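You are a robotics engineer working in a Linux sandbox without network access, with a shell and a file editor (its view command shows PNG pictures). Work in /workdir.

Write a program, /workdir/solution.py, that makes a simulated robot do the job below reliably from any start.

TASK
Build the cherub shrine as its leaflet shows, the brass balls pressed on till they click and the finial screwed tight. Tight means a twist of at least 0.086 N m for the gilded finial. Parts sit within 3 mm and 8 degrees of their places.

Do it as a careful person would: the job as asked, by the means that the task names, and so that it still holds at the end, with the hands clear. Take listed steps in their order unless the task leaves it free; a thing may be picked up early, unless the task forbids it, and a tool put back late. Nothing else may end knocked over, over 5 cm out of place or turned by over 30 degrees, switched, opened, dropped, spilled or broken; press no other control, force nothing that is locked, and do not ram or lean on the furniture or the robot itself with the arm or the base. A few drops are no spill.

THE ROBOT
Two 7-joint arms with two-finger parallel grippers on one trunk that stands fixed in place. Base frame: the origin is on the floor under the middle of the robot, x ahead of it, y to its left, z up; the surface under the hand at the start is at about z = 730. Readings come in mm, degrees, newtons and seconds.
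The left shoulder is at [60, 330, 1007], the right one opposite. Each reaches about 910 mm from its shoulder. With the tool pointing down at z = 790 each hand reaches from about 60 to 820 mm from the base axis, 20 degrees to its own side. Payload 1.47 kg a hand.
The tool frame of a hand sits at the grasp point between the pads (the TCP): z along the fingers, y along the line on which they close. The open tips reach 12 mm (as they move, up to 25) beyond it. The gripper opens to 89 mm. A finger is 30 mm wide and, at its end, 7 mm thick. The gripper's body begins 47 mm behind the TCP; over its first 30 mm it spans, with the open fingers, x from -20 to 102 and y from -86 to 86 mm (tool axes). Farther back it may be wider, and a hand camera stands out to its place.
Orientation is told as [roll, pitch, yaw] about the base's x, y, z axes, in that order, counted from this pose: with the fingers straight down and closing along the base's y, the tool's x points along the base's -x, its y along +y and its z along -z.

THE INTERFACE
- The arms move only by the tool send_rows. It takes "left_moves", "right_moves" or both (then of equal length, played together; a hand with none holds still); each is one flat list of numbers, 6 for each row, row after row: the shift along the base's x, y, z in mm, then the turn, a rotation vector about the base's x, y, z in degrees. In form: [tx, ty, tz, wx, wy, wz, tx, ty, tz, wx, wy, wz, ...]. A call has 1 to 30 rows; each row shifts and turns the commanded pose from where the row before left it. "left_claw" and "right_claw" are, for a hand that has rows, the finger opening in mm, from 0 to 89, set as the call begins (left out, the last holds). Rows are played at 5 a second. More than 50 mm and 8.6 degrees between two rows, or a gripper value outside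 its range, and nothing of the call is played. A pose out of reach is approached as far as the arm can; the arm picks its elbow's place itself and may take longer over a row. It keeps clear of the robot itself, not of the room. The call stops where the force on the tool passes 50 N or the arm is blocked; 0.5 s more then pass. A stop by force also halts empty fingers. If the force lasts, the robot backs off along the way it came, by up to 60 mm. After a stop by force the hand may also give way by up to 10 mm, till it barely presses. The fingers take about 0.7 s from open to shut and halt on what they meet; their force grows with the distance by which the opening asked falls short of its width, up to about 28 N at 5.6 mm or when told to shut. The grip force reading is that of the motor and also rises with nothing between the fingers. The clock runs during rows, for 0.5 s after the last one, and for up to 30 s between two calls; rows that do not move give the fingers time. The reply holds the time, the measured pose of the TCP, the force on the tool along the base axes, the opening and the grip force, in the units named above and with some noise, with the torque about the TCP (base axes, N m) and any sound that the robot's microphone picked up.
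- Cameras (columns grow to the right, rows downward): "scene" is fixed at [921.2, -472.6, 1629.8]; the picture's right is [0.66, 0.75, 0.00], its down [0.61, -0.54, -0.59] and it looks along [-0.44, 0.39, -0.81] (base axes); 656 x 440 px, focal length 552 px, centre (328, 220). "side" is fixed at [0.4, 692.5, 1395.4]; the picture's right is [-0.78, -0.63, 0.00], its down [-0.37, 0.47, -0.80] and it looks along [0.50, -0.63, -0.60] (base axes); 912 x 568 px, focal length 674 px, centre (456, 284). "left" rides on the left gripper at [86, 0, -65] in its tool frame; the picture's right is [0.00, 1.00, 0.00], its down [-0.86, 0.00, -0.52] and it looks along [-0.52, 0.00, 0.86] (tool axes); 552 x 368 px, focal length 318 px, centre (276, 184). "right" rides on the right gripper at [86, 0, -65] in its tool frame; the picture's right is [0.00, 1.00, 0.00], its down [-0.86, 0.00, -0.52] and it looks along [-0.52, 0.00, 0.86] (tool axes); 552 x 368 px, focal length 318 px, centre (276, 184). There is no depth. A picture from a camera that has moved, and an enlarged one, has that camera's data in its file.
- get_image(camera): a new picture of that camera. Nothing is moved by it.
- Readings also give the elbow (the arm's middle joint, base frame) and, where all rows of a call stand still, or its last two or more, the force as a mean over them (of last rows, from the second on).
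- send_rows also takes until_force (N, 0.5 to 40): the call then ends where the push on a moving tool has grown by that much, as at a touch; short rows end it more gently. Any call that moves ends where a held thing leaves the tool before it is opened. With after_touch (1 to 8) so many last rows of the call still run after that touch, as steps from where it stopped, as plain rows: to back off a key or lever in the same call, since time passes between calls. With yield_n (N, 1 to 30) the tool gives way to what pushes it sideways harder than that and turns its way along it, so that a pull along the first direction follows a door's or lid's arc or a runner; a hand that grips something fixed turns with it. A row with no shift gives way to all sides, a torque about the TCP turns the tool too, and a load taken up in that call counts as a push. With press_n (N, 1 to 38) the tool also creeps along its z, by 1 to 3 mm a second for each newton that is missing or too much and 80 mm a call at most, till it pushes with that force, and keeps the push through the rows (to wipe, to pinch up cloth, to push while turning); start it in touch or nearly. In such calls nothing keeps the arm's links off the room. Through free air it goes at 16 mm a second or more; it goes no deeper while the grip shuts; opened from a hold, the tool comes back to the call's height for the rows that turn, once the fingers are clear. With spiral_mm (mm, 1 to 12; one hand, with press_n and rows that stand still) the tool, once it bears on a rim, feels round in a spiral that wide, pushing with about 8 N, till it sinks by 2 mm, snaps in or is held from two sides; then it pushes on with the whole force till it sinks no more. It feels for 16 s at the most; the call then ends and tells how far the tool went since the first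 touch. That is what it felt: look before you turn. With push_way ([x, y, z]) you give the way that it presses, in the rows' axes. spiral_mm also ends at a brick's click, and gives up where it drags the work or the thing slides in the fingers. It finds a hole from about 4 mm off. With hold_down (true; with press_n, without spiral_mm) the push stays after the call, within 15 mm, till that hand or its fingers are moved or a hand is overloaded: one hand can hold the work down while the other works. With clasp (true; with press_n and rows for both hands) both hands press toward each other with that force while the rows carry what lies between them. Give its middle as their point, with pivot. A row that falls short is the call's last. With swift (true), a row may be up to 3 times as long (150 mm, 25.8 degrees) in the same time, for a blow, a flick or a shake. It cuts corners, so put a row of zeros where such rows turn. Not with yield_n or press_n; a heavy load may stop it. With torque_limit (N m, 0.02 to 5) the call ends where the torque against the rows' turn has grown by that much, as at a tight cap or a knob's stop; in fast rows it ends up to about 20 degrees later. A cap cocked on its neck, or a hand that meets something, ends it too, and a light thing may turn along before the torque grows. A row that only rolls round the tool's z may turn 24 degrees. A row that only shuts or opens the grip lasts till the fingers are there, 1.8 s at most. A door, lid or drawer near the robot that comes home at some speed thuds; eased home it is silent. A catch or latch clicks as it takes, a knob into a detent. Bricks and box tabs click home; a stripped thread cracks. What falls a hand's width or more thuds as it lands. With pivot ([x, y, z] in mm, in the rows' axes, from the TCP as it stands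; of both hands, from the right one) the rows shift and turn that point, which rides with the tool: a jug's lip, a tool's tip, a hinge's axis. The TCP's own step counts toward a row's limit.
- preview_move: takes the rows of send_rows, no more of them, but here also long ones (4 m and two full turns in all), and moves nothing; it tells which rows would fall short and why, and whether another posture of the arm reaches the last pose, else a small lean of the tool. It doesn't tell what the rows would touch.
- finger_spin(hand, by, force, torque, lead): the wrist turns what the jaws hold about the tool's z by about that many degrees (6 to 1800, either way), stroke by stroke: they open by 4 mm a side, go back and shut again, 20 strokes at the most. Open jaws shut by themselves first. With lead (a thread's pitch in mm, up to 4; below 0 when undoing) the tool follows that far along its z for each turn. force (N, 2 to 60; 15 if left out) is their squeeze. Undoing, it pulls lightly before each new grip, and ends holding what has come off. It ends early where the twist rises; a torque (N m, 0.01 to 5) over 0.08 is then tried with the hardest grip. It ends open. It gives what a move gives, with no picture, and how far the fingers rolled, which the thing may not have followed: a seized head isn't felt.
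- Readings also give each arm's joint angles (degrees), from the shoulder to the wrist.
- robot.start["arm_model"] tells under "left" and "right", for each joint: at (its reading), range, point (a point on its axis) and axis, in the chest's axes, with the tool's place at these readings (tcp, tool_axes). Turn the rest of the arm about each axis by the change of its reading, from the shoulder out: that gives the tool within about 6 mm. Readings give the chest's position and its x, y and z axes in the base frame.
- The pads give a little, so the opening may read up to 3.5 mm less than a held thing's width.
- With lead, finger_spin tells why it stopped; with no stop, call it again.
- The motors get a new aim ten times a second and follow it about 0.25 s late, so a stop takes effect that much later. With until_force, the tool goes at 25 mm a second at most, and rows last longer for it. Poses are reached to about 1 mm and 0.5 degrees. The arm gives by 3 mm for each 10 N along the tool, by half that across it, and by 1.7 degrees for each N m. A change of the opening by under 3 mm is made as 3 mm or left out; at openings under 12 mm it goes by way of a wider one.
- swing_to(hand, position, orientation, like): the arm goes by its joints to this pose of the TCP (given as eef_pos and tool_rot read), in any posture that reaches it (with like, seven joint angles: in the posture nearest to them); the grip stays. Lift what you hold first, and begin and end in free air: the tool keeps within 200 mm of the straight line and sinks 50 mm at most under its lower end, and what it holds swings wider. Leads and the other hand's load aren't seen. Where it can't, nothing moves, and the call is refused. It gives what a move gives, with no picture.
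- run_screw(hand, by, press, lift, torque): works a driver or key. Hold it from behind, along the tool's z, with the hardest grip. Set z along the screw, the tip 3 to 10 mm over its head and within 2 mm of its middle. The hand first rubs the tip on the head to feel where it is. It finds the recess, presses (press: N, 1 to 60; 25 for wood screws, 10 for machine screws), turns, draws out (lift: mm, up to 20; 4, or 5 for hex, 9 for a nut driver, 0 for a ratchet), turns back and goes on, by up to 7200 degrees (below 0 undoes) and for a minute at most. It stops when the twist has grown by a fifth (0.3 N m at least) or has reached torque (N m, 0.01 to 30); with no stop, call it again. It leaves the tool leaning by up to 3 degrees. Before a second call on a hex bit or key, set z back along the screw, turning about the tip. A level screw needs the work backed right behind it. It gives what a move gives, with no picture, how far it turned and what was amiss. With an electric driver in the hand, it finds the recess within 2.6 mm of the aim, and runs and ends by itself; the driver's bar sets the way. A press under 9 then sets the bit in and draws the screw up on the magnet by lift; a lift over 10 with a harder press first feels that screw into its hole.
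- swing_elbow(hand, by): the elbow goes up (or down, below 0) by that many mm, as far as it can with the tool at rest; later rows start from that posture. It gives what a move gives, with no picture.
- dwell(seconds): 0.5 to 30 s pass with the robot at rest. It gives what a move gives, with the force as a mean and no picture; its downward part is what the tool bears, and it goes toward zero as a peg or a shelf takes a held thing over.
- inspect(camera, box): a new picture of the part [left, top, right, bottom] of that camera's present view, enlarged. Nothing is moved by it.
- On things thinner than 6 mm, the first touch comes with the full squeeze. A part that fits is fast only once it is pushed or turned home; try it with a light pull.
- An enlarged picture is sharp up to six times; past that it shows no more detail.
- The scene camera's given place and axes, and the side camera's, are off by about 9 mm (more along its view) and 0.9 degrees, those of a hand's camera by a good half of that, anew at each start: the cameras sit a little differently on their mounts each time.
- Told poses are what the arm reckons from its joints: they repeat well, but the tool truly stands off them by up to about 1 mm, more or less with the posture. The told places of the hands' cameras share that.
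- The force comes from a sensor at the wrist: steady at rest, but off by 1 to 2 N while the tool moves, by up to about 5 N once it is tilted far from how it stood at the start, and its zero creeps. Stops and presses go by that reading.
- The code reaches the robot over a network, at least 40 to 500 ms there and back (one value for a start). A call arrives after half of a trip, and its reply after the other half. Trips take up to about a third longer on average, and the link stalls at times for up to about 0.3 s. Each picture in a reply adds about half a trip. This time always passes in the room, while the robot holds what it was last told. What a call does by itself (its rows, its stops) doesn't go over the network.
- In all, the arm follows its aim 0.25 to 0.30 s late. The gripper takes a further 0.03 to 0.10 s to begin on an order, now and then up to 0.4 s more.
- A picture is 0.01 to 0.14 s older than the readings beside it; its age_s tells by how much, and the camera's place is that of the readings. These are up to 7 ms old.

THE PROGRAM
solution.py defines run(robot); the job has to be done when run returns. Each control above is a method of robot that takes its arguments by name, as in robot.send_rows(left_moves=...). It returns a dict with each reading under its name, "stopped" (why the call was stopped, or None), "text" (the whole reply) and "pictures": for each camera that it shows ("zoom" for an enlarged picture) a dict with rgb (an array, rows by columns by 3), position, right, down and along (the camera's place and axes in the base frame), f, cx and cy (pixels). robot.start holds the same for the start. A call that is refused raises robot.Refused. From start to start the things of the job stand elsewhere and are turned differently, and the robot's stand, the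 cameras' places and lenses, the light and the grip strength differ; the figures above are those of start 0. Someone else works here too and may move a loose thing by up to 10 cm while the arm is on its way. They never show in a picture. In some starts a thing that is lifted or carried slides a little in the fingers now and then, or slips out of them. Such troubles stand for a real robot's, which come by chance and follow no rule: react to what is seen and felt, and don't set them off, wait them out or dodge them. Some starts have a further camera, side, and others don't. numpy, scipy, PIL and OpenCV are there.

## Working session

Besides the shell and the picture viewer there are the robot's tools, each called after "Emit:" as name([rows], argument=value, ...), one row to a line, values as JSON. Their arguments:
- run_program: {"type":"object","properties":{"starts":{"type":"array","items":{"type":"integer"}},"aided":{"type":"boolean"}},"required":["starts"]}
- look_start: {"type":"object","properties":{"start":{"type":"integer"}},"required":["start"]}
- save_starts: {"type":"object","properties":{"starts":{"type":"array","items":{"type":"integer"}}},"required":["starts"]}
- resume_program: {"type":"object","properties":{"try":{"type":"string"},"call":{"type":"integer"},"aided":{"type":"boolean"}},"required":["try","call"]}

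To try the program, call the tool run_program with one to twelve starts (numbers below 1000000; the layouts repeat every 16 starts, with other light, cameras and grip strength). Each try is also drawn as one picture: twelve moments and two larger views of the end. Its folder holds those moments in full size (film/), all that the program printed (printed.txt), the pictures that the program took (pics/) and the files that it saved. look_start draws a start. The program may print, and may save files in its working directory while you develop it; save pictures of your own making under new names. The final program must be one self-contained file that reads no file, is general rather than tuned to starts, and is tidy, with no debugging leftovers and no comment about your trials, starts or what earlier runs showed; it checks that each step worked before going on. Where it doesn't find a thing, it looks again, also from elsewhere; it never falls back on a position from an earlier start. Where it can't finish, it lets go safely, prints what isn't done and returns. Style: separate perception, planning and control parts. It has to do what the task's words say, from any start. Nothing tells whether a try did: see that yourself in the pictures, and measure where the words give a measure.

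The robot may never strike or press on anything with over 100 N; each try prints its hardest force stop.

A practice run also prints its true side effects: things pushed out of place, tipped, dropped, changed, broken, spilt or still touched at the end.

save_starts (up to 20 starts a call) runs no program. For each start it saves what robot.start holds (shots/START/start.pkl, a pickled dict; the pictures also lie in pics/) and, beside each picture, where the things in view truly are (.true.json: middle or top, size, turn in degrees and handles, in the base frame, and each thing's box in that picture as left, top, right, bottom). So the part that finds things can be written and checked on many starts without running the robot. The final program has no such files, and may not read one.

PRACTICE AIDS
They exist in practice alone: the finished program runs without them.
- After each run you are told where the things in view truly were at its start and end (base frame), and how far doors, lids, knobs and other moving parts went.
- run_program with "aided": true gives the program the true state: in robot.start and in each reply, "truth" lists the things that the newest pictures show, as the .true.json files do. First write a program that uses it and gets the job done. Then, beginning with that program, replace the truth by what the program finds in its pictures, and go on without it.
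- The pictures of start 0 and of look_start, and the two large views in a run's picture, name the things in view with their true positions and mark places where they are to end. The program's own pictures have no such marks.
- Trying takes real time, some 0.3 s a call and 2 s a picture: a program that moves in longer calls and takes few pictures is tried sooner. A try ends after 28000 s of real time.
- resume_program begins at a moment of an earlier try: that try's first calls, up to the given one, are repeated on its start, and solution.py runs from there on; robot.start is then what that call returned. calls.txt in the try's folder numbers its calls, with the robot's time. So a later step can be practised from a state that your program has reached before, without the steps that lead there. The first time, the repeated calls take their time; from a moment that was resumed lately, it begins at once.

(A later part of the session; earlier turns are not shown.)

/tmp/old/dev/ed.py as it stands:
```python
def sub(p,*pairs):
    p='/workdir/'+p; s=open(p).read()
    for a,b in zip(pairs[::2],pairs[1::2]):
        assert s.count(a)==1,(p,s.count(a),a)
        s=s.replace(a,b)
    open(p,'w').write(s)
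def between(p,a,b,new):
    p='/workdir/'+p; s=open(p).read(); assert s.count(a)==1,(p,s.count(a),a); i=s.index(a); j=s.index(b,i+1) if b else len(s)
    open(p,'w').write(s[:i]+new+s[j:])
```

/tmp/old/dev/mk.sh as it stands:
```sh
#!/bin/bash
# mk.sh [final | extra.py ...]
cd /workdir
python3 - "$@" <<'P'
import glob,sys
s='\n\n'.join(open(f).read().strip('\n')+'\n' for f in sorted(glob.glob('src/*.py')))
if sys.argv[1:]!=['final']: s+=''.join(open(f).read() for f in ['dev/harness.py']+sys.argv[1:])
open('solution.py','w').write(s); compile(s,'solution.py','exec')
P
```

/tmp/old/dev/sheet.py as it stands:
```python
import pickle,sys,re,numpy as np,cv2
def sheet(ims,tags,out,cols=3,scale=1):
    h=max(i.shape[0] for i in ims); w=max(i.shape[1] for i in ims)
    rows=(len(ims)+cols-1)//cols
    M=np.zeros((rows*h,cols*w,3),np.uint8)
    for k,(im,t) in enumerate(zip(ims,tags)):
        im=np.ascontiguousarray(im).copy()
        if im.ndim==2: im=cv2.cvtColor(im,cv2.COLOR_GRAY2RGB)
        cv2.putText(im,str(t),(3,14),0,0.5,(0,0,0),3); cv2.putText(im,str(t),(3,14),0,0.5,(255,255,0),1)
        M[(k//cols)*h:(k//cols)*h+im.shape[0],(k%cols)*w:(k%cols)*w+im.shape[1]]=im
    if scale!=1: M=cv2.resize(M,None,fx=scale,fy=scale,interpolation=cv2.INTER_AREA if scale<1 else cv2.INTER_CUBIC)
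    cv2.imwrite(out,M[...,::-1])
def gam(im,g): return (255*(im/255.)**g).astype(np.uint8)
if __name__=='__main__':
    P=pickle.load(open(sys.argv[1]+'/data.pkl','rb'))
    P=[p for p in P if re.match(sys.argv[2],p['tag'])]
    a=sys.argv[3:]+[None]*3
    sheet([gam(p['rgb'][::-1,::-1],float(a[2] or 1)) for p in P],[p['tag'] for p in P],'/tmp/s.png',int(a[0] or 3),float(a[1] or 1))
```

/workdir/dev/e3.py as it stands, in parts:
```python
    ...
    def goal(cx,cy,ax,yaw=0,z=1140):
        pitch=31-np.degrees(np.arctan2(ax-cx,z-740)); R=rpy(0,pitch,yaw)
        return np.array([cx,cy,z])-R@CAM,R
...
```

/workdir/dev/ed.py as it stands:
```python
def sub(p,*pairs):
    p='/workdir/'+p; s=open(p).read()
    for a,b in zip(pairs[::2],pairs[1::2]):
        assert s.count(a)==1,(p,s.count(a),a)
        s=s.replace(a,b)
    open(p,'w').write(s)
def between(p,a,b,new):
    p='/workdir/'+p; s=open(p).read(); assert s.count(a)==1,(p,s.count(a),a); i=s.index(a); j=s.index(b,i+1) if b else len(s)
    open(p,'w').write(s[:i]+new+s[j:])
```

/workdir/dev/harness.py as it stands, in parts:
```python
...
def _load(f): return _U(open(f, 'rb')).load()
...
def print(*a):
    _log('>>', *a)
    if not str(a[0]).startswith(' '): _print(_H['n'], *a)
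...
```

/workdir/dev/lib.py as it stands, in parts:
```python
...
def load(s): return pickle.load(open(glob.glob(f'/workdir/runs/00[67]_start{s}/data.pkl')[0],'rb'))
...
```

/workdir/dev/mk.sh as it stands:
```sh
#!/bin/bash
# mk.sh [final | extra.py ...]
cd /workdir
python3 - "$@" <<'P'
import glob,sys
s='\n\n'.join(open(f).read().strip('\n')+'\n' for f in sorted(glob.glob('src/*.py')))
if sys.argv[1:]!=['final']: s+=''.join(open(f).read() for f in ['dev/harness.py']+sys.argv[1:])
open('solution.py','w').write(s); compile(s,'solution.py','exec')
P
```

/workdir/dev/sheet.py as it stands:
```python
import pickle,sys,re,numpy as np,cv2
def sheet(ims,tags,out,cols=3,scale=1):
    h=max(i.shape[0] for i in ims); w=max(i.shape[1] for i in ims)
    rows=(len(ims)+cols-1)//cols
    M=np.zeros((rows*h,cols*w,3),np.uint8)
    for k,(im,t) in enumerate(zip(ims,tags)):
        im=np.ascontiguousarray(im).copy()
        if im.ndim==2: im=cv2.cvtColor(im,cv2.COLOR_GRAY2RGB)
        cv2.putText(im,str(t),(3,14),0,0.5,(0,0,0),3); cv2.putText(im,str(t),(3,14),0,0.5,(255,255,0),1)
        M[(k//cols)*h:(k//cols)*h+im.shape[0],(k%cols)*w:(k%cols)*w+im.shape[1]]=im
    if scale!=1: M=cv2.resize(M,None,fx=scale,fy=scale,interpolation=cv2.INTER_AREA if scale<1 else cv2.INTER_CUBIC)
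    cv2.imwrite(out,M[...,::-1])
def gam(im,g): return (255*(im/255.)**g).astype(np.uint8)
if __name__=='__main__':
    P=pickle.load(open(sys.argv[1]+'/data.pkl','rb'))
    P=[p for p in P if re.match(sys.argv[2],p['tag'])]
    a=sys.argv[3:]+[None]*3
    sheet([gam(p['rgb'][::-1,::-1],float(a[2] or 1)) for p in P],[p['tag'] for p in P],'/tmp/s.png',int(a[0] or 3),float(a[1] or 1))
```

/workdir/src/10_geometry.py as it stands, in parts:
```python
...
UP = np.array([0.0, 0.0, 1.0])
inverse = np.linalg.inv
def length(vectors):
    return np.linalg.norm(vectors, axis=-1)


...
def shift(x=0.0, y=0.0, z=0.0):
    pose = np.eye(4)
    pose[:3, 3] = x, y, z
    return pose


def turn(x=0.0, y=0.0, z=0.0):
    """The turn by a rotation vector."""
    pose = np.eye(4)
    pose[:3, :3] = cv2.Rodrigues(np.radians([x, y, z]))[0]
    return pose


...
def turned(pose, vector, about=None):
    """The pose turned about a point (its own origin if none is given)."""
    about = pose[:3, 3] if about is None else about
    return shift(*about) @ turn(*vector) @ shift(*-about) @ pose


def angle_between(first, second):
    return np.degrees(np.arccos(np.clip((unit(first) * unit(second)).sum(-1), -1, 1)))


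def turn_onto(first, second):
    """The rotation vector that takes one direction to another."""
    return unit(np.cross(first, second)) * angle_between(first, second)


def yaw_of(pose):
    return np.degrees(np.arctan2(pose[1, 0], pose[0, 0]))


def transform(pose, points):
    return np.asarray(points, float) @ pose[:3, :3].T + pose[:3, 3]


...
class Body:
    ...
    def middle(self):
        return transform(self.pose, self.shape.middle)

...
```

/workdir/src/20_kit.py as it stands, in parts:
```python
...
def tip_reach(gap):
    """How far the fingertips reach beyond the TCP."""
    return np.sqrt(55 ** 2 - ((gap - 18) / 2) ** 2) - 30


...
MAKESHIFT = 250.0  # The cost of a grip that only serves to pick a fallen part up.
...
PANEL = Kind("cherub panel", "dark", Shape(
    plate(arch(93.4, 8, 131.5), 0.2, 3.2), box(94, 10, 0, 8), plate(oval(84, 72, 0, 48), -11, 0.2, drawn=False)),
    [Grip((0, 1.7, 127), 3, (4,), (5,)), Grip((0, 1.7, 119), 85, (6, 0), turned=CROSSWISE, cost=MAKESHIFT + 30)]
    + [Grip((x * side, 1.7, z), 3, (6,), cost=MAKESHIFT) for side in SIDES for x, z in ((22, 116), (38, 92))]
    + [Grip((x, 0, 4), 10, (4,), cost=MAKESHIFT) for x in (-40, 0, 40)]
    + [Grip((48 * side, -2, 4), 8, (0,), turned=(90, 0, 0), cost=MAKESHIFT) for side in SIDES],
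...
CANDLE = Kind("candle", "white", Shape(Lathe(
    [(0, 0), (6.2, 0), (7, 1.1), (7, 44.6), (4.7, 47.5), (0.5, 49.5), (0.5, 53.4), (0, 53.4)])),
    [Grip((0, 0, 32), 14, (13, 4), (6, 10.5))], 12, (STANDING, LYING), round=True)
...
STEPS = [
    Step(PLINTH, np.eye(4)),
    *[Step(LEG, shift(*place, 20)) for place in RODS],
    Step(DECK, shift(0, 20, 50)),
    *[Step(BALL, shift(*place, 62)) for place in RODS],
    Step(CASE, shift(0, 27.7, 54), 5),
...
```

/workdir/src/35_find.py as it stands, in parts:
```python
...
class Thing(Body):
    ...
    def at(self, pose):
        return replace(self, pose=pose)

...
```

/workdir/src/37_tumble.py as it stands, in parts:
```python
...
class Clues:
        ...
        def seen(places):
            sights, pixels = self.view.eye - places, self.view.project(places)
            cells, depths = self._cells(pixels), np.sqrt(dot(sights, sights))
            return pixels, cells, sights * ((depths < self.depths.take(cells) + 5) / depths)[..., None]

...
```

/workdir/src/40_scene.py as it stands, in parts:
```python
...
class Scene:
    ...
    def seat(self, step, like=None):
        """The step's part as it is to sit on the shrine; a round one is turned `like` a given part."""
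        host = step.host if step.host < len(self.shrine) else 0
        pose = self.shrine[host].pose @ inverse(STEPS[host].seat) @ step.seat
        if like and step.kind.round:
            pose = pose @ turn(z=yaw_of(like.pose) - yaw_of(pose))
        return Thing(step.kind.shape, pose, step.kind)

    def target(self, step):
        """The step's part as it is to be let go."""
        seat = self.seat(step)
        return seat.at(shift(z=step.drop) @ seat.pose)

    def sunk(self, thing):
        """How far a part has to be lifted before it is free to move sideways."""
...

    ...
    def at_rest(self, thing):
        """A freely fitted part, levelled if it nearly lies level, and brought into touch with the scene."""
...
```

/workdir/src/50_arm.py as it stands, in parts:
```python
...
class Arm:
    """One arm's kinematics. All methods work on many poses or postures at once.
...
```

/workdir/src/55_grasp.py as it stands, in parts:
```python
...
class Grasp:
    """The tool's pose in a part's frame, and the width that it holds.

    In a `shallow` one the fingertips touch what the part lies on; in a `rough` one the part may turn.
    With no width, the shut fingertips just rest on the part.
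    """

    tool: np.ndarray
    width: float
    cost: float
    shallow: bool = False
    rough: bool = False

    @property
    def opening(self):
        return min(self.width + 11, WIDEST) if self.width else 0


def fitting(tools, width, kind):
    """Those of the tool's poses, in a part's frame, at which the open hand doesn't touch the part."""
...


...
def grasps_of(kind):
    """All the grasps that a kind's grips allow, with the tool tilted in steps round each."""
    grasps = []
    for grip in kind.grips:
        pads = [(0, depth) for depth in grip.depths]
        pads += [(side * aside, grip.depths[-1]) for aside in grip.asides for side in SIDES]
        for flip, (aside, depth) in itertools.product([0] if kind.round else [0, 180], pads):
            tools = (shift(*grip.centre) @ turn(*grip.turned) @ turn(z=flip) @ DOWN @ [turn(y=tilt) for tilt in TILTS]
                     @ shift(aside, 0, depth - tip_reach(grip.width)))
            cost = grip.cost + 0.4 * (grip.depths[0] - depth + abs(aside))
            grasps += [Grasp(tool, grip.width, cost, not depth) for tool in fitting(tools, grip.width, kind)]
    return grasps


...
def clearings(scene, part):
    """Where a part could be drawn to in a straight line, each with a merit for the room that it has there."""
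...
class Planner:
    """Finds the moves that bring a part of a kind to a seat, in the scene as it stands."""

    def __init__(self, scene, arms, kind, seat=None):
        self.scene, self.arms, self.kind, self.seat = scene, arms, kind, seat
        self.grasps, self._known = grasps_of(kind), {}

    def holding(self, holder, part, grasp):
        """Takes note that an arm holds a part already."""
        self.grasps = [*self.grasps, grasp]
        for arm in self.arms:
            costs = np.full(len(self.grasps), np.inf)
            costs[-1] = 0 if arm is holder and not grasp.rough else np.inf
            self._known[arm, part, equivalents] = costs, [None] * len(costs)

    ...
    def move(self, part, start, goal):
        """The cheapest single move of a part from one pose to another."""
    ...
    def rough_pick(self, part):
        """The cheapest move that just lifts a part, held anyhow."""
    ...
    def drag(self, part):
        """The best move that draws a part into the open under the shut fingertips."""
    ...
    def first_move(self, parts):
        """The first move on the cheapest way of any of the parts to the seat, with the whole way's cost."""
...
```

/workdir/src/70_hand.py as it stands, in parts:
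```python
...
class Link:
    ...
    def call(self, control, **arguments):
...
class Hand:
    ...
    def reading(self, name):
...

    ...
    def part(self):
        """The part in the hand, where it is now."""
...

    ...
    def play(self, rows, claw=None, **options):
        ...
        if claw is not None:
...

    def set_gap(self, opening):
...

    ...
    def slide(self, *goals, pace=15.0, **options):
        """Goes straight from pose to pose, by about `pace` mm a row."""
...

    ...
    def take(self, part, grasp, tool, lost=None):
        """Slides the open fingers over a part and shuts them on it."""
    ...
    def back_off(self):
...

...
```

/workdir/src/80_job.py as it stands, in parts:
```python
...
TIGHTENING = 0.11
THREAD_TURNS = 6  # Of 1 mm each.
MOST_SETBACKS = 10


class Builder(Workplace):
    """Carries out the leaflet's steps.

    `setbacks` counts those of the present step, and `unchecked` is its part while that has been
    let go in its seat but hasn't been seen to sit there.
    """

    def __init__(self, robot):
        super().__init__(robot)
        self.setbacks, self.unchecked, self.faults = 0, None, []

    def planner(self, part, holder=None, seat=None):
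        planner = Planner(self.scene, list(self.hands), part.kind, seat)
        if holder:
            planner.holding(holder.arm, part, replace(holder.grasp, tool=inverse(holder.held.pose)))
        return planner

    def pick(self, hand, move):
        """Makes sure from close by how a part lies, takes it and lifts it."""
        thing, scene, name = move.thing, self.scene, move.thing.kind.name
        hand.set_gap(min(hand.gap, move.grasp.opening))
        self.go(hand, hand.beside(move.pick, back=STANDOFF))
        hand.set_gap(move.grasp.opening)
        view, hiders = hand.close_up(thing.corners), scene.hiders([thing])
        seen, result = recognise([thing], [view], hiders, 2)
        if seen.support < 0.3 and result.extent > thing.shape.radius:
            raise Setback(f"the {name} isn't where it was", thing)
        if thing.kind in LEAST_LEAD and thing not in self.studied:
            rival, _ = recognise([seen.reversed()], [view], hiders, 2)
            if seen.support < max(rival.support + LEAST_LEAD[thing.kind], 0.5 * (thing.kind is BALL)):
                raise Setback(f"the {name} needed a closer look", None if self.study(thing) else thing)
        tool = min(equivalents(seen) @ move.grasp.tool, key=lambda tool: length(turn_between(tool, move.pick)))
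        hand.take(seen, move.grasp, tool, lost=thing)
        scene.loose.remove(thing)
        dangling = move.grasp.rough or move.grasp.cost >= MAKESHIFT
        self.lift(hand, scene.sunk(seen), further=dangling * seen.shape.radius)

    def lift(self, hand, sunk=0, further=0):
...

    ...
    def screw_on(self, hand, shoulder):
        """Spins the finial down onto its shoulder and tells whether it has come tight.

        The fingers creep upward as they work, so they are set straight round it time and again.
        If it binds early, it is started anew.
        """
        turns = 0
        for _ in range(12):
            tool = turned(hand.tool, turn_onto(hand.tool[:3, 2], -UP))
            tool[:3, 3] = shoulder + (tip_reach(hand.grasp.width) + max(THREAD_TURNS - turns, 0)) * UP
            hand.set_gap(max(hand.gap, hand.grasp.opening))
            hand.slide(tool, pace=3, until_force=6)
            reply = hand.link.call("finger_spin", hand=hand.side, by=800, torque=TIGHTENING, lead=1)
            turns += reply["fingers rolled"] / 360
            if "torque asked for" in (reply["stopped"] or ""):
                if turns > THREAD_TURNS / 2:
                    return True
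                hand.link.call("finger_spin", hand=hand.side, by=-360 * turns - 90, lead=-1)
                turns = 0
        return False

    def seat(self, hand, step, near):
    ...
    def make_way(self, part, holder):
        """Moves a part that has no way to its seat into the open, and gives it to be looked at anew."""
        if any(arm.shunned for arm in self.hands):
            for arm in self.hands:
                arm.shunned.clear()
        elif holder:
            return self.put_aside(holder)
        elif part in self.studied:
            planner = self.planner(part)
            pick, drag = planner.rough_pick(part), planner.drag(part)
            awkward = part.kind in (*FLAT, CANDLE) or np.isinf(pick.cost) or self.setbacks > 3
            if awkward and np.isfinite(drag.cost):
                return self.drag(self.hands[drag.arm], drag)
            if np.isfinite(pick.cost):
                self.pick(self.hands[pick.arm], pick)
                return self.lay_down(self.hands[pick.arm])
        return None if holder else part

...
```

```bash
cd /workdir; cat > dev/x8.py <<'P'

def _resume(robot):
    b, hand, shoulder = _load(__import__('glob').glob('/workdir/runs/053_start100/ck/0525*')[0])
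    def tr(tag):
        T = {}
        for cam in ('scene',):
            for t in robot.get_image(camera=cam)['truth']:
                T.setdefault(t['name'], []).append(t)
        if tag == 'begin': _print({k: v for k, v in T.items() if 'wing' in k or 'plinth' in k})
        pl = [v[0] for k, v in T.items() if 'plinth' in k][0]
        P = shift(*pl['centre']) @ turn(z=yaw_of(b.scene.shrine[0].pose))
        out = []
        for k, v in T.items():
            for t in v:
                if any(w in k for w in ('wing', 'case', 'deck', 'panel', 'plinth')):
                    out.append(f"{k.split()[-1]} {transform(inverse(P), t['centre']).round(1)[:2]} y{t.get('yaw')}")
        _print(tag, hand.reading('tool_rot'), hand.reading('wrist_torque'), ' | '.join(sorted(out)))
    _print('plinth yaw', yaw_of(b.scene.shrine[0].pose), 'case', yaw_of(b.scene.shrine[10].pose))
    tr('begin')
    turns = 0
    for by in (130, 270, 400, 800, 400, 130, 130, 400):
        tool = turned(hand.tool, turn_onto(hand.tool[:3, 2], -UP))
        tool[:3, 3] = shoulder + (tip_reach(hand.grasp.width) + max(THREAD_TURNS - turns, 0)) * UP
        hand.set_gap(max(hand.gap, hand.grasp.opening))
        hand.slide(tool, pace=3, until_force=6)
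        reply = hand.link.call("finger_spin", hand=hand.side, by=by, torque=TIGHTENING, lead=1)
        turns += reply["fingers rolled"] / 360
        tr(f'spun {turns*360:.0f}')
        if "torque asked for" in (reply["stopped"] or ""): break
    hand.set_gap(0); tr('shut')
    for k in range(5):
        hand.play([[0, 0, 0, 0, 0, -1]]); tr(f'cw {k+1}')
    hand.set_gap(37); tr('open')
    hand.back_off(); tr('off')
P
dev/mk.sh dev/x8.py
```

```text
(no output)
```

Emit:
resume_program(try="053_start100", call=525, aided=true)

```text
start 100: the program ran to its end; ended at 1063 s after 38 calls; force stops 0; side effects: none; picture: runs/057_start100/film.png
truly, at the start (base frame, mm): black plinth middle [620.0, -19.0, 777.0], turned -169.0 degrees; turned leg middle [656.0, 394.0, 741.0], turned 3.0 degrees; turned leg middle [443.0, 237.0, 740.0], turned 90.0 degrees; turned leg middle [601.0, 159.0, 757.0], turned -171.0 degrees; turned leg middle [477.0, 282.0, 757.0], turned 1.0 degrees; black deck middle [591.0, 299.0, 757.0], turned -8.0 degrees; gilded timer case middle [738.0, 199.0, 816.0], turned -1.0 degrees; cherub panel middle [767.0, -300.0, 807.0], turned -90.0 degrees; resin wing middle [760.0, -172.0, 775.0], turned -90.0 degrees; candle cup middle [798.0, -175.0, 753.0], turned -127.0 degrees; little candle middle [630.0, -206.0, 766.0], turned -23.0 degrees; resin wing middle [690.0, -172.0, 775.0], turned -90.0 degrees; candle cup middle [549.0, -411.0, 742.0], turned 100.0 degrees; little candle middle [510.0, -195.0, 766.0], turned 80.0 degrees; halo cog middle [790.0, 90.0, 748.0], turned 83.0 degrees; oval medallion middle [690.0, -290.0, 764.0], turned -90.0 degrees
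truly, at the end (base frame, mm): black plinth middle [620.0, -19.0, 777.0], turned -169.0 degrees; turned leg middle [686.0, 5.0, 777.0], turned -49.0 degrees; turned leg middle [549.0, -22.0, 777.0], turned -139.0 degrees; turned leg middle [698.0, -54.0, 777.0], turned -141.0 degrees; turned leg middle [561.0, -82.0, 777.0], turned -164.0 degrees; black deck middle [624.0, -38.0, 807.0], turned -169.0 degrees; gilded timer case middle [626.0, -46.0, 870.0], turned -170.0 degrees; cherub panel middle [619.0, -9.0, 861.0], turned -169.0 degrees; resin wing middle [542.0, -67.0, 913.0], turned -170.0 degrees; candle cup middle [798.0, -175.0, 753.0], turned -127.0 degrees; little candle middle [630.0, -206.0, 766.0], turned -23.0 degrees; resin wing middle [711.0, -34.0, 913.0], turned 10.0 degrees; candle cup middle [549.0, -411.0, 742.0], turned 100.0 degrees; little candle middle [510.0, -195.0, 766.0], turned 80.0 degrees; halo cog middle [626.0, -46.0, 927.0], turned 8.0 degrees; oval medallion middle [690.0, -290.0, 764.0], turned -90.0 degrees
y11.0 | wing [86.7 30.7] y-169.0
spun 1600 [ -0.9   0.6 124.4] [ 0.09 -0.01 -0.01] case [-0.8 26.7] y-169.0 | deck [-1.2 19.6] y-169.0 | panel [-2.  -9.8] y-169.0 | plinth [0. 0.] y-169.0 | wing [-86.9  29.5] y11.0 | wing [85.7 30.9] y-169.0
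spun 2000 [-0.1 -0.4 84.5] [ 0.02  0.   -0.01] case [-0.6 27.7] y-169.0 | deck [-1.2 19.6] y-169.0 | panel [-2.  -9.8] y-169.0 | plinth [0. 0.] y-169.0 | wing [-86.5  31.5] y11.0 | wing [85.5 29.9] y-169.0
spun 2130 [ 0.1  0.  74.5] [ 0.04  0.02 -0.01] case [-0.8 26.7] y-169.0 | deck [-0.2 19.4] y-169.0 | panel [ -1. -10.] y-169.0 | plinth [0. 0.] y-169.0 | wing [-86.7  30.5] y11.0 | wing [85.5 29.9] y-169.0
spun 2141 [-0.2 -0.1 44.8] [ 0.03  0.01 -0.02] case [-0.6 27.7] y-168.0 | deck [-0.2 19.4] y-168.0 | panel [ -1. -10.] y-169.0 | plinth [0. 0.] y-169.0 | wing [-87.1  28.6] y12.0 | wing [85.5 35. ] y-168.0
shut [-0.2 -0.1 44.8] [ 0.04  0.01 -0.02] case [-0.6 27.7] y-168.0 | deck [-0.2 19.4] y-168.0 | panel [ -1. -10.] y-169.0 | plinth [0. 0.] y-169.0 | wing [-87.1  28.6] y12.0 | wing [85.5 35. ] y-168.0
cw 1 [-0.2 -0.1 43.9] [ 0.11 -0.02  0.  ] case [-0.6 27.7] y-168.0 | deck [-0.2 19.4] y-168.0 | panel [ -1. -10.] y-169.0 | plinth [0. 0.] y-169.0 | wing [-86.7  30.5] y11.0 | wing [85.3 34. ] y-168.0
cw 2 [-0.2 -0.1 42.9] [0.15 0.   0.05] case [-0.6 27.7] y-169.0 | deck [-0.2 19.4] y-169.0 | panel [ -1. -10.] y-169.0 | plinth [0. 0.] y-169.0 | wing [-86.5  31.5] y11.0 | wing [85.9 31.8] y-169.0
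cw 3 [-0.2 -0.1 42.1] [ 0.11 -0.03  0.15] case [-0.6 27.7] y-170.0 | deck [-0.2 19.4] y-169.0 | panel [ -1. -10.] y-169.0 | plinth [0. 0.] y-169.0 | wing [-86.5  31.5] y10.0 | wing [85.9 31.8] y-170.0
cw 4 [-0.2 -0.1 41. ] [ 0.06 -0.05  0.16] case [-0.6 27.7] y-170.0 | deck [-0.2 19.4] y-169.0 | panel [ -1. -10.] y-169.0 | plinth [0. 0.] y-169.0 | wing [-86.5  31.5] y10.0 | wing [85.9 31.8] y-170.0
cw 5 [-0.2 -0.1 40.2] [0.08 0.01 0.15] case [-0.6 27.7] y-170.0 | deck [-0.2 19.4] y-169.0 | panel [ -1. -10.] y-169.0 | plinth [0. 0.] y-169.0 | wing [-86.3  32.5] y10.0 | wing [85.9 31.8] y-170.0
open [-0.2 -0.1 39.6] [ 0.07  0.01 -0.02] case [-0.6 27.7] y-170.0 | deck [-0.2 19.4] y-169.0 | panel [ -1. -10.] y-169.0 | plinth [0. 0.] y-169.0 | wing [-86.3  32.5] y10.0 | wing [85.9 31.8] y-170.0
off [-0.2  0.  39.6] [ 0.06 -0.02 -0.02] case [-0.6 27.7] y-170.0 | deck [-0.2 19.4] y-169.0 | panel [ -1. -10.] y-169.0 | plinth [0. 0.] y-169.0 | wing [-86.3  32.5] y10.0 | wing [85.9 31.8] y-170.0
calls 38 robot s 1062.5 real 616 cpu 2
```

```bash
cd /workdir
head -12 runs/057_start100/printed.txt | cut -c1-900; grep -n "finger_spin\|send_rows" runs/057_start100/log.txt | tail -14 | cut -c1-250
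```

```text
plinth yaw -168.73945453078642 case -167.9834002378902
{'black plinth': [{'name': 'black plinth', 'centre': [620.0, -19.0, 777.0], 'size': [190.0, 140.0, 70.0], 'yaw': -169.0, 'tilt': 0, 'foot_top_z': [742.0, 812.0]}], 'resin wing': [{'name': 'resin wing', 'centre': [542.0, -65.0, 913.0], 'size': [65.0, 6.0, 68.0], 'yaw': -169.0, 'tilt': 4, 'foot_top_z': [877.0, 949.0]}, {'name': 'resin wing', 'centre': [711.0, -31.0, 913.0], 'size': [65.0, 6.0, 68.0], 'yaw': 11.0, 'tilt': 5, 'foot_top_z': [877.0, 949.0]}]}
begin [  0.    4.6 -74.7] [ 0.01  0.03 -0.02] case [-0.8 26.7] y-169.0 | deck [-0.2 19.4] y-169.0 | panel [ -1. -10.] y-169.0 | plinth [0. 0.] y-169.0 | wing [-86.9  29.5] y11.0 | wing [85.5 29.9] y-169.0
spun 130 [  0.    0.  154.9] [ 0.07 -0.03 -0.02] case [-0.8 26.7] y-169.0 | deck [-0.2 19.4] y-169.0 | panel [ -1. -10.] y-169.0 | plinth [0. 0.] y-169.0 | wing [-87.1  28.6] y11.0 | wing [85.7 30.9] y-169.0
spun 400 [-0.2 -0.5 64.7] [ 0.06 -0.02 -0.02] case [-0.6 27.7] y-168.0 | deck [-0.2 19.4] y-169.0 | panel [ -1. -10.] y-169.0 | plinth [0. 0.] y-169.0 | wing [-86.3  32.5] y11.0 | wing [85.7 30.9] y-168.0
spun 800 [  -0.3    0.  -155. ] [ 0.07 -0.05 -0.02] case [ 0.2 26.5] y-169.0 | deck [-0.2 19.4] y-169.0 | panel [ -1. -10.] y-169.0 | plinth [0. 0.] y-169.0 | wing [-85.5  31.3] y11.0 | wing [86.7 30.7] y-169.0
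spun 1600 [ -0.9   0.6 124.4] [ 0.09 -0.01 -0.01] case [-0.8 26.7] y-169.0 | deck [-1.2 19.6] y-169.0 | panel [-2.  -9.8] y-169.0 | plinth [0. 0.] y-169.0 | wing [-86.9  29.5] y11.0 | wing [85.7 30.9] y-169.0
spun 2000 [-0.1 -0.4 84.5] [ 0.02  0.   -0.01] case [-0.6 27.7] y-169.0 | deck [-1.2 19.6] y-169.0 | panel [-2.  -9.8] y-169.0 | plinth [0. 0.] y-169.0 | wing [-86.5  31.5] y11.0 | wing [85.5 29.9] y-169.0
spun 2130 [ 0.1  0.  74.5] [ 0.04  0.02 -0.01] case [-0.8 26.7] y-169.0 | deck [-0.2 19.4] y-169.0 | panel [ -1. -10.] y-169.0 | plinth [0. 0.] y-169.0 | wing [-86.7  30.5] y11.0 | wing [85.5 29.9] y-169.0
spun 2141 [-0.2 -0.1 44.8] [ 0.03  0.01 -0.02] case [-0.6 27.7] y-168.0 | deck [-0.2 19.4] y-168.0 | panel [ -1. -10.] y-169.0 | plinth [0. 0.] y-169.0 | wing [-87.1  28.6] y12.0 | wing [85.5 35. ] y-168.0
shut [-0.2 -0.1 44.8] [ 0.04  0.01 -0.02] case [-0.6 27.7] y-168.0 | deck [-0.2 19.4] y-168.0 | panel [ -1. -10.] y-169.0 | plinth [0. 0.] y-169.0 | wing [-87.1  28.6] y12.0 | wing [85.5 35. ] y-168.0
cw 1 [-0.2 -0.1 43.9] [ 0.11 -0.02  0.  ] case [-0.6 27.7] y-168.0 | deck [-0.2 19.4] y-168.0 | panel [ -1. -10.] y-169.0 | plinth [0. 0.] y-169.0 | wing [-86.7  30.5] y11.0 | wing [85.3 34. ] y-168.0
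30:14 t986/1363 r send_rows {until_force: 6 moves: 2x[2.5 -0.9 -1.5 -0.0 1.1 0.0]} -> [626.1 -44.7 959.6] [-0.2 -0.2 124.5] F[-0.8 -0.9 -0.3] g38.7  
31:15 t1014/1461 r finger_spin {by: 400 torque: 0.1 lead: 1} -> [625.1 -45.6 958.3] [-0.1 -0.4 84.5] F[0.0 0.0 0.3] g38.4  fingers rolled: 400.0 strokes: 3
33:17 t1015/1463 r send_rows {until_force: 6 moves: 1x[1.3 1.5 0.4 -0.4 0.1 0.0]} -> [625.9 -44.8 958.5] [0.3 -0.1 84.5] F[-0.3 -1.1 0.0] g38.4  
34:18 t1030/1514 r finger_spin {by: 130 torque: 0.1 lead: 1} -> [625.7 -45.9 957.8] [0.1 0.0 74.5] F[0.1 -0.2 -0.3] g38.7  fingers rolled: 130.0 strokes: 2
36:20 t1032/1515 r send_rows {until_force: 6 moves: 1x[0.7 1.8 0.5 -0.0 -0.1 0.0]} -> [626.9 -43.9 959.0] [0.0 -0.1 74.5] F[-0.2 -0.2 -0.2] g38.7  
37:21 t1050/1559 r finger_spin {by: 130 torque: 0.1 lead: 1} -> [626.6 -44.3 958.7] [-0.2 -0.1 44.8] F[0.0 -0.1 -0.2] g38.7 T[0.03 0.01 -0.02] fingers rolled: 11.0 strokes: 2 stopped: the twist at the wrist rose to the torque asked for
39:23 t1052/1564 r send_rows {moves: 2x[0.0 0.0 0.0 0.0 0.0 0.0] claw: 0.0} -> [626.6 -44.3 958.7] [-0.2 -0.1 44.8] F[0.0 -0.2 0.0] g25.9  
41:25 t1053/1569 r send_rows {moves: 1x[0 0 0 0 0 -1]} -> [626.8 -44.5 958.8] [-0.2 -0.1 43.9] F[-0.1 -0.9 0.3] g25.9  
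43:27 t1054/1574 r send_rows {moves: 1x[0 0 0 0 0 -1]} -> [626.6 -44.2 958.8] [-0.2 -0.1 42.9] F[-0.1 -0.9 -0.1] g25.9  
45:29 t1056/1579 r send_rows {moves: 1x[0 0 0 0 0 -1]} -> [626.6 -44.3 958.8] [-0.2 -0.1 42.1] F[-0.4 -1.0 -0.2] g25.9  
47:31 t1057/1586 r send_rows {moves: 1x[0 0 0 0 0 -1]} -> [626.6 -44.4 958.8] [-0.2 -0.1 41.0] F[-0.4 -0.7 0.1] g25.9  
49:33 t1058/1594 r send_rows {moves: 1x[0 0 0 0 0 -1]} -> [626.6 -44.5 958.8] [-0.2 -0.1 40.2] F[-0.1 -0.8 -0.3] g25.9  
51:35 t1060/1599 r send_rows {moves: 2x[0.0 0.0 0.0 0.0 0.0 0.0] claw: 37.0} -> [626.6 -44.5 958.8] [-0.2 -0.1 39.6] F[0.0 -0.4 -0.2] g36.8  
53:37 t1062/1602 r send_rows {moves: 6x[-0.3 0.1 70.0 0.0 0.0 0.0]} -> [626.3 -44.0 1027.9] [-0.2 0.0 39.6] F[-0.2 -0.3 -0.6] g36.8  
```

```bash
cd /workdir; cd dev; python3 - <<'P'
from ed import *
sub('src/80_job.py', '''THREAD_TURNS = 6  # Of 1 mm each.
''', '''THREAD_TURNS = 6  # Of 1 mm each.
RECOIL = 1.8  # How far the wrist turns the case back in its play as it ends a spin at a torque.
''', '''                if turns > THREAD_TURNS / 2:
                    return True
''', '''                if turns > THREAD_TURNS / 2:
                    hand.set_gap(0)
                    hand.play([[0, 0, 0, 0, 0, -RECOIL / 2]] * 2, torque_limit=TIGHTENING)
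                    hand.set_gap(hand.grasp.opening)
                    return True
''', '''        If it binds early, it is started anew.
''', '''        If it binds early, it is started anew. At last the case is turned straight again by it.
''')
P
cd ..; dev/mk.sh final; cat runs/056_start117/printed.txt; sed -n 410,500p runs/056_start117/calls.txt | cut -c1-170
```

```text
Step 10: the timer case slipped out of the fingers.
Step 11: the cherub panel slipped out of the fingers.
Step 11: the fingers missed the cherub panel.
Step 11: the fingers missed the cherub panel.
Step 11: the fingers missed the cherub panel.
Step 11: the fingers missed the cherub panel.
Step 11: the fingers missed the cherub panel.
Step 11: the fingers missed the cherub panel.
Step 11: the fingers missed the cherub panel.
Step 11: the fingers missed the cherub panel.
Step 11: the fingers missed the cherub panel.
Step 11: the fingers missed the cherub panel.
Not done: seating the cherub panel, seating the wing, seating the wing, seating the cog, seating the finial, seating the cup, seating the cup, seating the candle, seating the candle, seating the medallion.
410 663.5 s send_rows
411 667.4 s swing_to
412 668.6 s dwell
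413 668.8 s inspect
414 672.9 s swing_to
415 676.9 s swing_to
416 678.1 s dwell
417 679.4 s send_rows
418 681.4 s send_rows
419 683.0 s swing_to
420 684.1 s dwell
421 685.9 s send_rows
422 686.1 s get_image
423 687.8 s swing_to
424 689.0 s dwell
425 690.6 s send_rows
426 690.9 s get_image
427 692.9 s swing_to
428 694.1 s dwell
429 695.6 s send_rows
430 695.9 s get_image
431 705.0 s swing_to
432 706.2 s dwell
433 706.4 s inspect
434 708.3 s swing_to
435 709.5 s dwell
436 709.7 s inspect
437 712.2 s swing_to
438 713.4 s dwell
439 713.6 s inspect
440 722.0 s send_rows
441 725.3 s swing_to
442 728.1 s swing_to
443 730.9 s swing_to
444 732.1 s dwell
445 732.3 s inspect
446 734.4 s send_rows
447 737.7 s send_rows
448 739.3 s send_rows
449 740.7 s send_rows
450 742.5 s send_rows
451 744.7 s send_rows
452 746.9 s swing_to
453 748.2 s dwell
454 749.9 s send_rows
455 750.1 s get_image
456 751.8 s swing_to
457 753.0 s dwell
458 754.6 s send_rows
459 754.8 s get_image
460 757.2 s swing_to
461 758.4 s dwell
462 759.8 s send_rows
463 760.0 s get_image
464 769.9 s swing_to
465 771.1 s dwell
466 771.3 s inspect
467 773.1 s swing_to
468 774.4 s dwell
469 774.6 s inspect
470 777.6 s swing_to
471 778.9 s dwell
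472 779.1 s inspect
473 789.1 s swing_to
474 791.6 s swing_to
475 792.8 s dwell
476 794.2 s send_rows
477 794.4 s inspect
478 795.7 s send_rows
479 799.2 s send_rows
480 800.6 s send_rows
481 802.0 s send_rows
482 803.3 s send_rows
483 806.1 s send_rows
484 808.4 s swing_to
485 809.6 s dwell
486 811.4 s send_rows
487 811.6 s get_image
488 813.3 s swing_to
489 814.5 s dwell
490 815.8 s send_rows
491 816.0 s get_image
492 819.2 s swing_to
493 820.5 s dwell
494 822.0 s send_rows
495 822.2 s get_image
496 833.2 s swing_to
497 834.4 s dwell
498 834.6 s inspect
499 836.4 s swing_to
500 837.6 s dwell
```

```bash
cd /workdir/dev; python3 - <<'P'
import cv2, numpy as np
from sheet import sheet, gam
n=['429_left','436_zoom','443_zoom','449_zoom','459_zoom','473_right','480_zoom','483_zoom','493_zoom']
sheet([gam(cv2.imread(f'/workdir/runs/056_start117/pics/{k}.png')[...,::-1],.55) for k in n],n,'/tmp/s.png',3,1)
P
```

```text
(no output)
```

View /tmp/s.png

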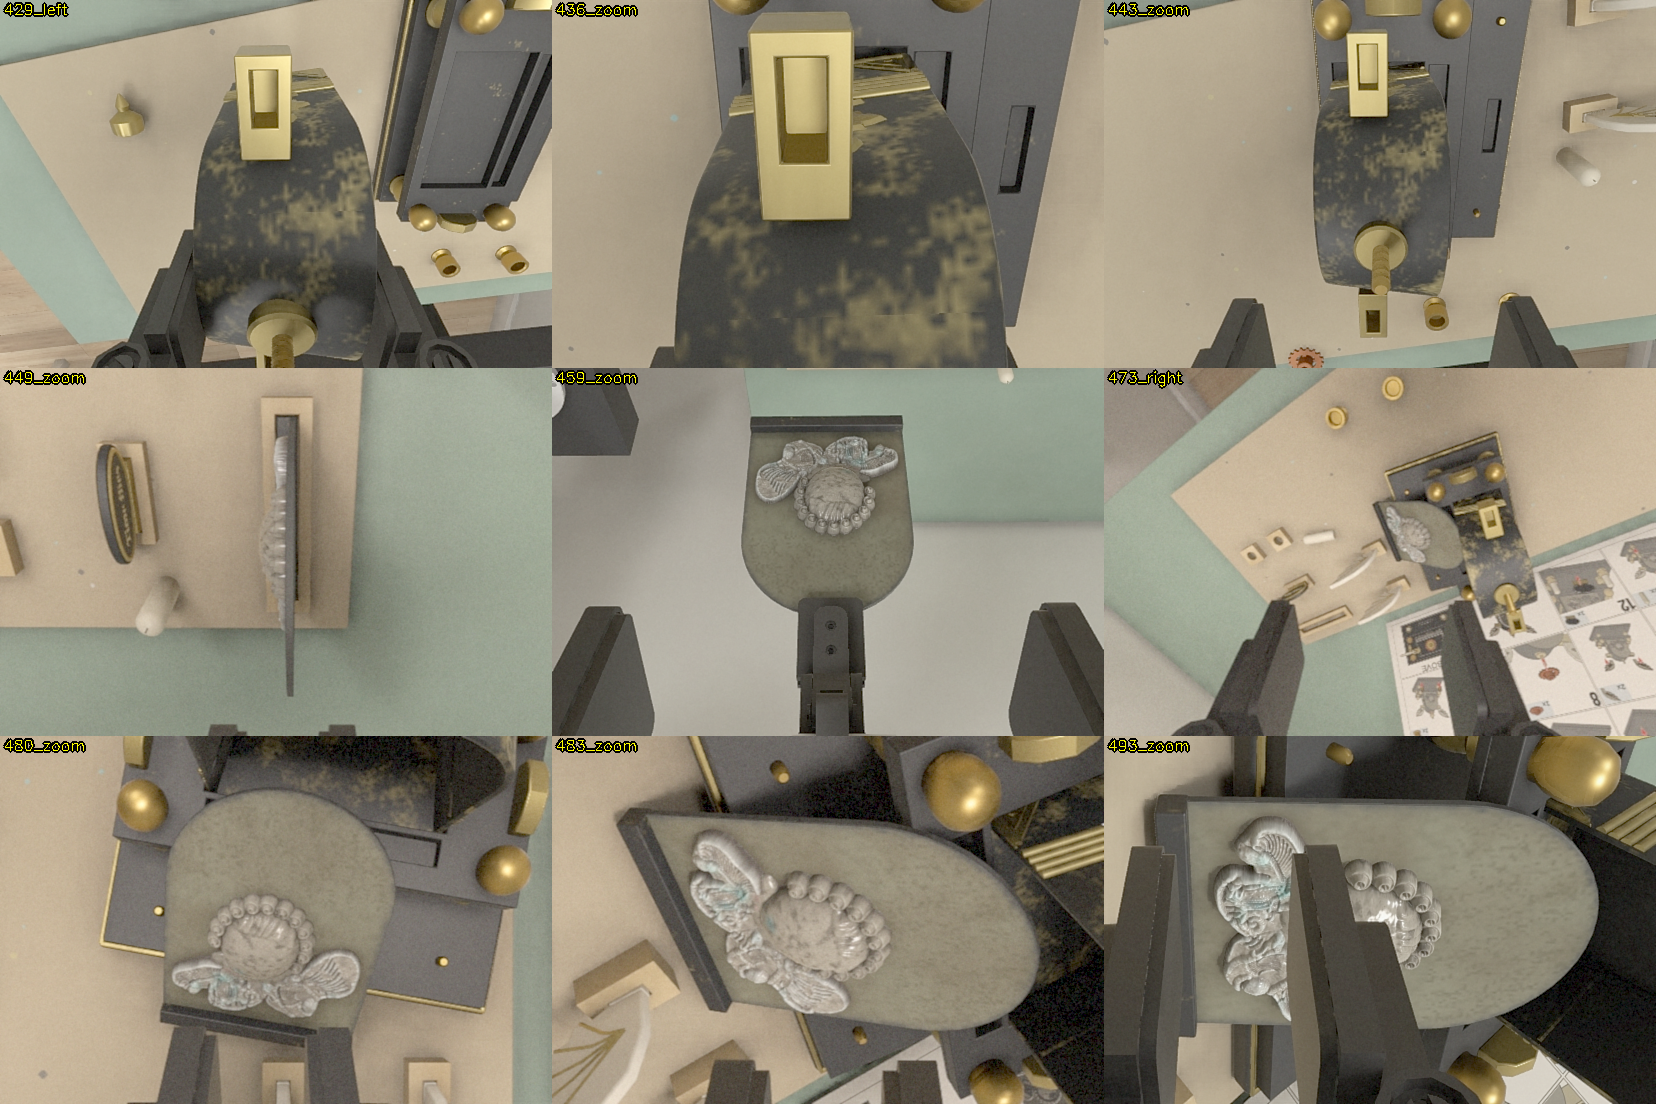

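```bash
cd /workdir/dev; python3 - <<'P'
from ed import *
sub('src/55_grasp.py',
'''    shallow: bool = False
    rough: bool = False
''','''    shallow: bool = False
    rough: bool = False
    grip: Grip = None
''',
'''            grasps += [Grasp(tool, grip.width, cost, not depth) for tool in fitting(tools, grip.width, kind)]
''','''            grasps += [Grasp(tool, grip.width, cost, not depth, grip=grip) for tool in fitting(tools, grip.width, kind)]
''',
'''    """Finds the moves that bring a part of a kind to a seat, in the scene as it stands."""

    def __init__(self, scene, arms, kind, seat=None):
        self.scene, self.arms, self.kind, self.seat = scene, arms, kind, seat
        self.grasps, self._known = grasps_of(kind), {}
''','''    """Finds the moves that bring a part of a kind to a seat, in the scene as it stands, without the `barred` grips."""

    def __init__(self, scene, arms, kind, seat=None, barred=()):
        self.scene, self.arms, self.kind, self.seat = scene, arms, kind, seat
        self.grasps, self._known = [grasp for grasp in grasps_of(kind) if grasp.grip not in barred], {}
''')
sub('src/80_job.py',
'''MOST_SETBACKS = 10
''','''MOST_SETBACKS = 15
''',
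'''    let go in its seat but hasn't been seen to sit there.
''','''    let go in its seat but hasn't been seen to sit there. `barred` are the makeshift grips
    that have missed a part as it lies.
''',
'''        self.setbacks, self.unchecked, self.faults = 0, None, []
''','''        self.setbacks, self.unchecked, self.barred, self.faults = 0, None, [], []
''',
'''        planner = Planner(self.scene, list(self.hands), part.kind, seat)
''','''        planner = Planner(self.scene, list(self.hands), part.kind, seat, self.barred)
''',
'''        hand.take(seen, move.grasp, tool, lost=thing)
        scene.loose.remove(thing)
        dangling = move.grasp.rough or move.grasp.cost >= MAKESHIFT
        self.lift(hand, scene.sunk(seen), further=dangling * seen.shape.radius)
''','''        makeshift = move.grasp.cost >= MAKESHIFT
        self.barred += [move.grasp.grip] * makeshift
        hand.take(seen, move.grasp, tool, lost=thing)
        self.barred.clear()
        scene.loose.remove(thing)
        self.lift(hand, scene.sunk(seen), further=(makeshift or move.grasp.rough) * seen.shape.radius)
''',
'''        """Moves a part that has no way to its seat into the open, and gives it to be looked at anew."""
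''','''        """Moves a part that has no way to its seat into the open, and gives it to be looked at anew."""
        self.barred.clear()
''')
P
cat t_drag.py; cat t_plan.py; cat ../runs/056_start117/pics/493_zoom.json; ls *.pkl
```

```text
# ideal drags on the no-way set
from lib import *
st=load(17)['start']; arms=[Arm(x,st) for x in('left','right')]
for f in sorted(glob.glob('noway/*.pkl'))[int(sys.argv[1])::2]:
    sc,th,n=ld(f); out=[]
    if th.kind not in (*FLAT,CANDLE) and np.isfinite(Planner(sc,arms,th.kind).rough_pick(th).cost): continue
    d0=desc(th)
    for k in range(3):
        t0=time.time(); m=Planner(sc,arms,th.kind).drag(th); t1=time.time()-t0
        if np.isinf(m.cost): out.append('NO DRAG (%d goals)'%len(clearings(sc,th))); break
        sc.loose.remove(th); step=m.goal.middle-th.middle
        tips=carried_balls(m.pick[None],hand_balls(0))[0]; low=tips[(tips[:,2]-tips[:,3])<(tips[:,2]-tips[:,3]).min()+.5,:3].mean(0)-th.heart
        th=m.goal if not th.kind.round else th.at(shift(*step/2)@th.pose); sc.loose.append(th)
        c=Planner(sc,arms,th.kind,sc.target(STEPS[n])).first_move([th]).cost
        out.append('%s lean %.0f low %s %.0fs -> %.0f'%(step[:2].round(),angle_between(m.pick[:3,2],-UP),low.round(),t1,c))
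        if np.isfinite(c): break
    print(f[6:],d0,*out,sep=' | ',flush=True)
from lib import *
for s in map(int,sys.argv[1:]):
    sc=ld(f'/workdir/dev/sc{s}.pkl'); st=load(s)['start']; arms=[Arm(x,st) for x in('left','right')]; t0=time.time(); out=[]
    q={a:a.postures(a.rest[None])[0][0] for a in arms}
    for k,n in sc.surplus().items():
        for t in sorted([t for t in sc.loose if t.kind is k],key=lambda t:t.support)[:max(n,0)]: sc.loose.remove(t)
    def go(a,T,gap,held):
        T=a.within_reach(T[None])[0]; A=(a,q[a],T,load_balls(gap,held),sc.bodies()+robot_bodies(a,arms)); r=route(*A); r is None and dump(A,f'/tmp/route{s}_{len(sc.shrine)}.pkl'); q[a]=a.postures(T[None])[0][0]
        return 'X' if r is None else str(len(r))
    while len(sc.shrine)<len(STEPS):
        step=STEPS[len(sc.shrine)]; seat=sc.target(step); parts=[t for t in sc.loose if t.kind is step.kind]; nm=step.kind.name.split()[-1][:4]
        if not parts: out.append(nm+':none'); sc.shrine.append(seat); continue
        if step.kind is WING and len(parts)==2: parts=[one_of_pair(sc,arms,parts)]
        m=Planner(sc,arms,seat.kind,seat).first_move(parts)
        if np.isinf(m.cost): dump((sc,arms),f'/tmp/inf{s}_{len(sc.shrine)}.pkl'); out.append(f'{nm}:INF({desc(m.thing)})'); sc.loose.remove(m.thing); sc.shrine.append(seat); continue
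        a=m.arm; o=[x for x in arms if x is not a][0]; r=go(o,o.rest,40,None).replace('1','')
        r+='/'+go(a,m.pick@shift(z=-STANDOFF),m.grasp.opening,None); sc.loose.remove(m.thing); q[a]=a.postures(a.within_reach((shift(z=LIFT+14)@m.pick)[None]))[0][0]
        r+=go(a,shift(z=LIFT+(seat.kind.engagement if m.goal is seat else 14))@m.place,m.grasp.width,m.thing.at(inverse(m.pick)@m.thing.pose)); q[a]=a.postures(a.within_reach((m.place@shift(z=-STANDOFF))[None]))[0][0]
        (sc.shrine if m.goal is seat else sc.loose).append(m.goal)
        if m.cost>float(os.environ.get('C',30)) or 'X' in r: out.append(f"{nm}{'' if m.goal is seat else '*'}:{a.side[0]}{m.cost:.0f} w{m.grasp.width:.0f} {angle_between(m.pick[:3,2],-UP):.0f}>{angle_between(m.place[:3,2],-UP):.0f} {r}")
    print(s,'%.0fs'%(time.time()-t0),' | '.join(out),flush=True)
{"position": [410.5, -116.2, 877.6], "right": [0.1323, 0.7734, 0.6199], "down": [0.7864, -0.4626, 0.4094], "along": [0.6035, 0.4333, -0.6694], "f": 664.5, "cx": 121.3, "cy": 25.2, "age_s": 0.029}C0.pkl
C1.pkl
mounts.pkl
sc16.pkl
sc17.pkl
sc18.pkl
sc19.pkl
sc20.pkl
sc21.pkl
sc22.pkl
sc23.pkl
sc24.pkl
sc25.pkl
sc26.pkl
sc27.pkl
sc28.pkl
sc29.pkl
sc30.pkl
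sc31.pkl
sv0.pkl
sv1.pkl
sv10.pkl
sv11.pkl
sv2.pkl
sv3.pkl
sv4.pkl
sv5.pkl
```

```bash
cd /workdir/dev; cat > t_lean.py <<'P'
from lib import *
sc=ld('sc21.pkl'); st=load(21)['start']; arms=[Arm(x,st) for x in('left','right')]
print(desc(sc.shrine[0]), yaw_of(sc.shrine[0].pose))
P=shift(606,29,742)@turn(z=-10); sc.shrine=[sc.shrine[0].at(P)]
for step in STEPS[1:11]:
    t=[t for t in sc.loose if t.kind is step.kind]
    if t: sc.loose.remove(t[0])
    sc.shrine.append(sc.seat(step))
old=[t for t in sc.loose if t.kind is PANEL][0]; sc.loose.remove(old)
sc.loose=[t for t in sc.loose if not(t.kind is CANDLE and length(t.middle[:2]-(558,-82))<30)]
pose=P@shift(-4.4,-55.6,46)@turn(x=-54)@shift(*-PANEL.shape.middle)
th=sc.at_rest(old.at(pose)); sc.loose.append(th); print(desc(th),[desc(t) for t in sc.loose])
dump((sc,th),'/tmp/lean.pkl')
barred=[]
while True:
    t0=time.time(); m=Planner(sc,arms,PANEL,sc.target(STEPS[11]),barred).first_move([th])
    if np.isinf(m.cost): break
    print(m.arm.side,round(m.cost),m.grasp.grip,'lean %.0f'%angle_between(m.pick[:3,2],-UP),'tool in part',m.grasp.tool[:3,2].round(2),m.grasp.tool[:3,3].round(1),'%.0fs'%(time.time()-t0)); barred.append(m.grasp.grip)
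pl=Planner(sc,arms,PANEL); r=pl.rough_pick(th); d=pl.drag(th)
print('rough',r.cost,r.grasp and r.grasp.width,'drag',d.cost,d.goal and (d.goal.middle-th.middle), len(clearings(sc,th)))
P
python3 t_lean.py
```

```text
plinth [605, 28, 777] up1.0 s0.77 -9.972527208579033
cherub panel [592, -25, 787] up0.6 s0.52 ['medallion [588, -240, 764] up1.0 s0.61', 'wing [589, -121, 775] up1.0 s0.62', 'wing [658, -121, 775] up1.0 s0.78', 'finial [652, 319, 752] up-0.0 s0.49', 'candle [600, -293, 768] up1.0 s0.49', 'cog [375, 177, 748] up1.0 s0.29', 'cup [425, 35, 754] up1.0 s0.61', 'cup [417, -37, 754] up1.0 s0.68', 'cherub panel [592, -25, 787] up0.6 s0.52']
left 461 Grip(centre=(-48, -2, 4), width=8, depths=(0,), asides=(), turned=(90, 0, 0), cost=250.0) lean 35 tool in part [ 0.13  0.99 -0.  ] [-51.2 -26.6   4. ] 2s
rough inf None drag inf None 0
```

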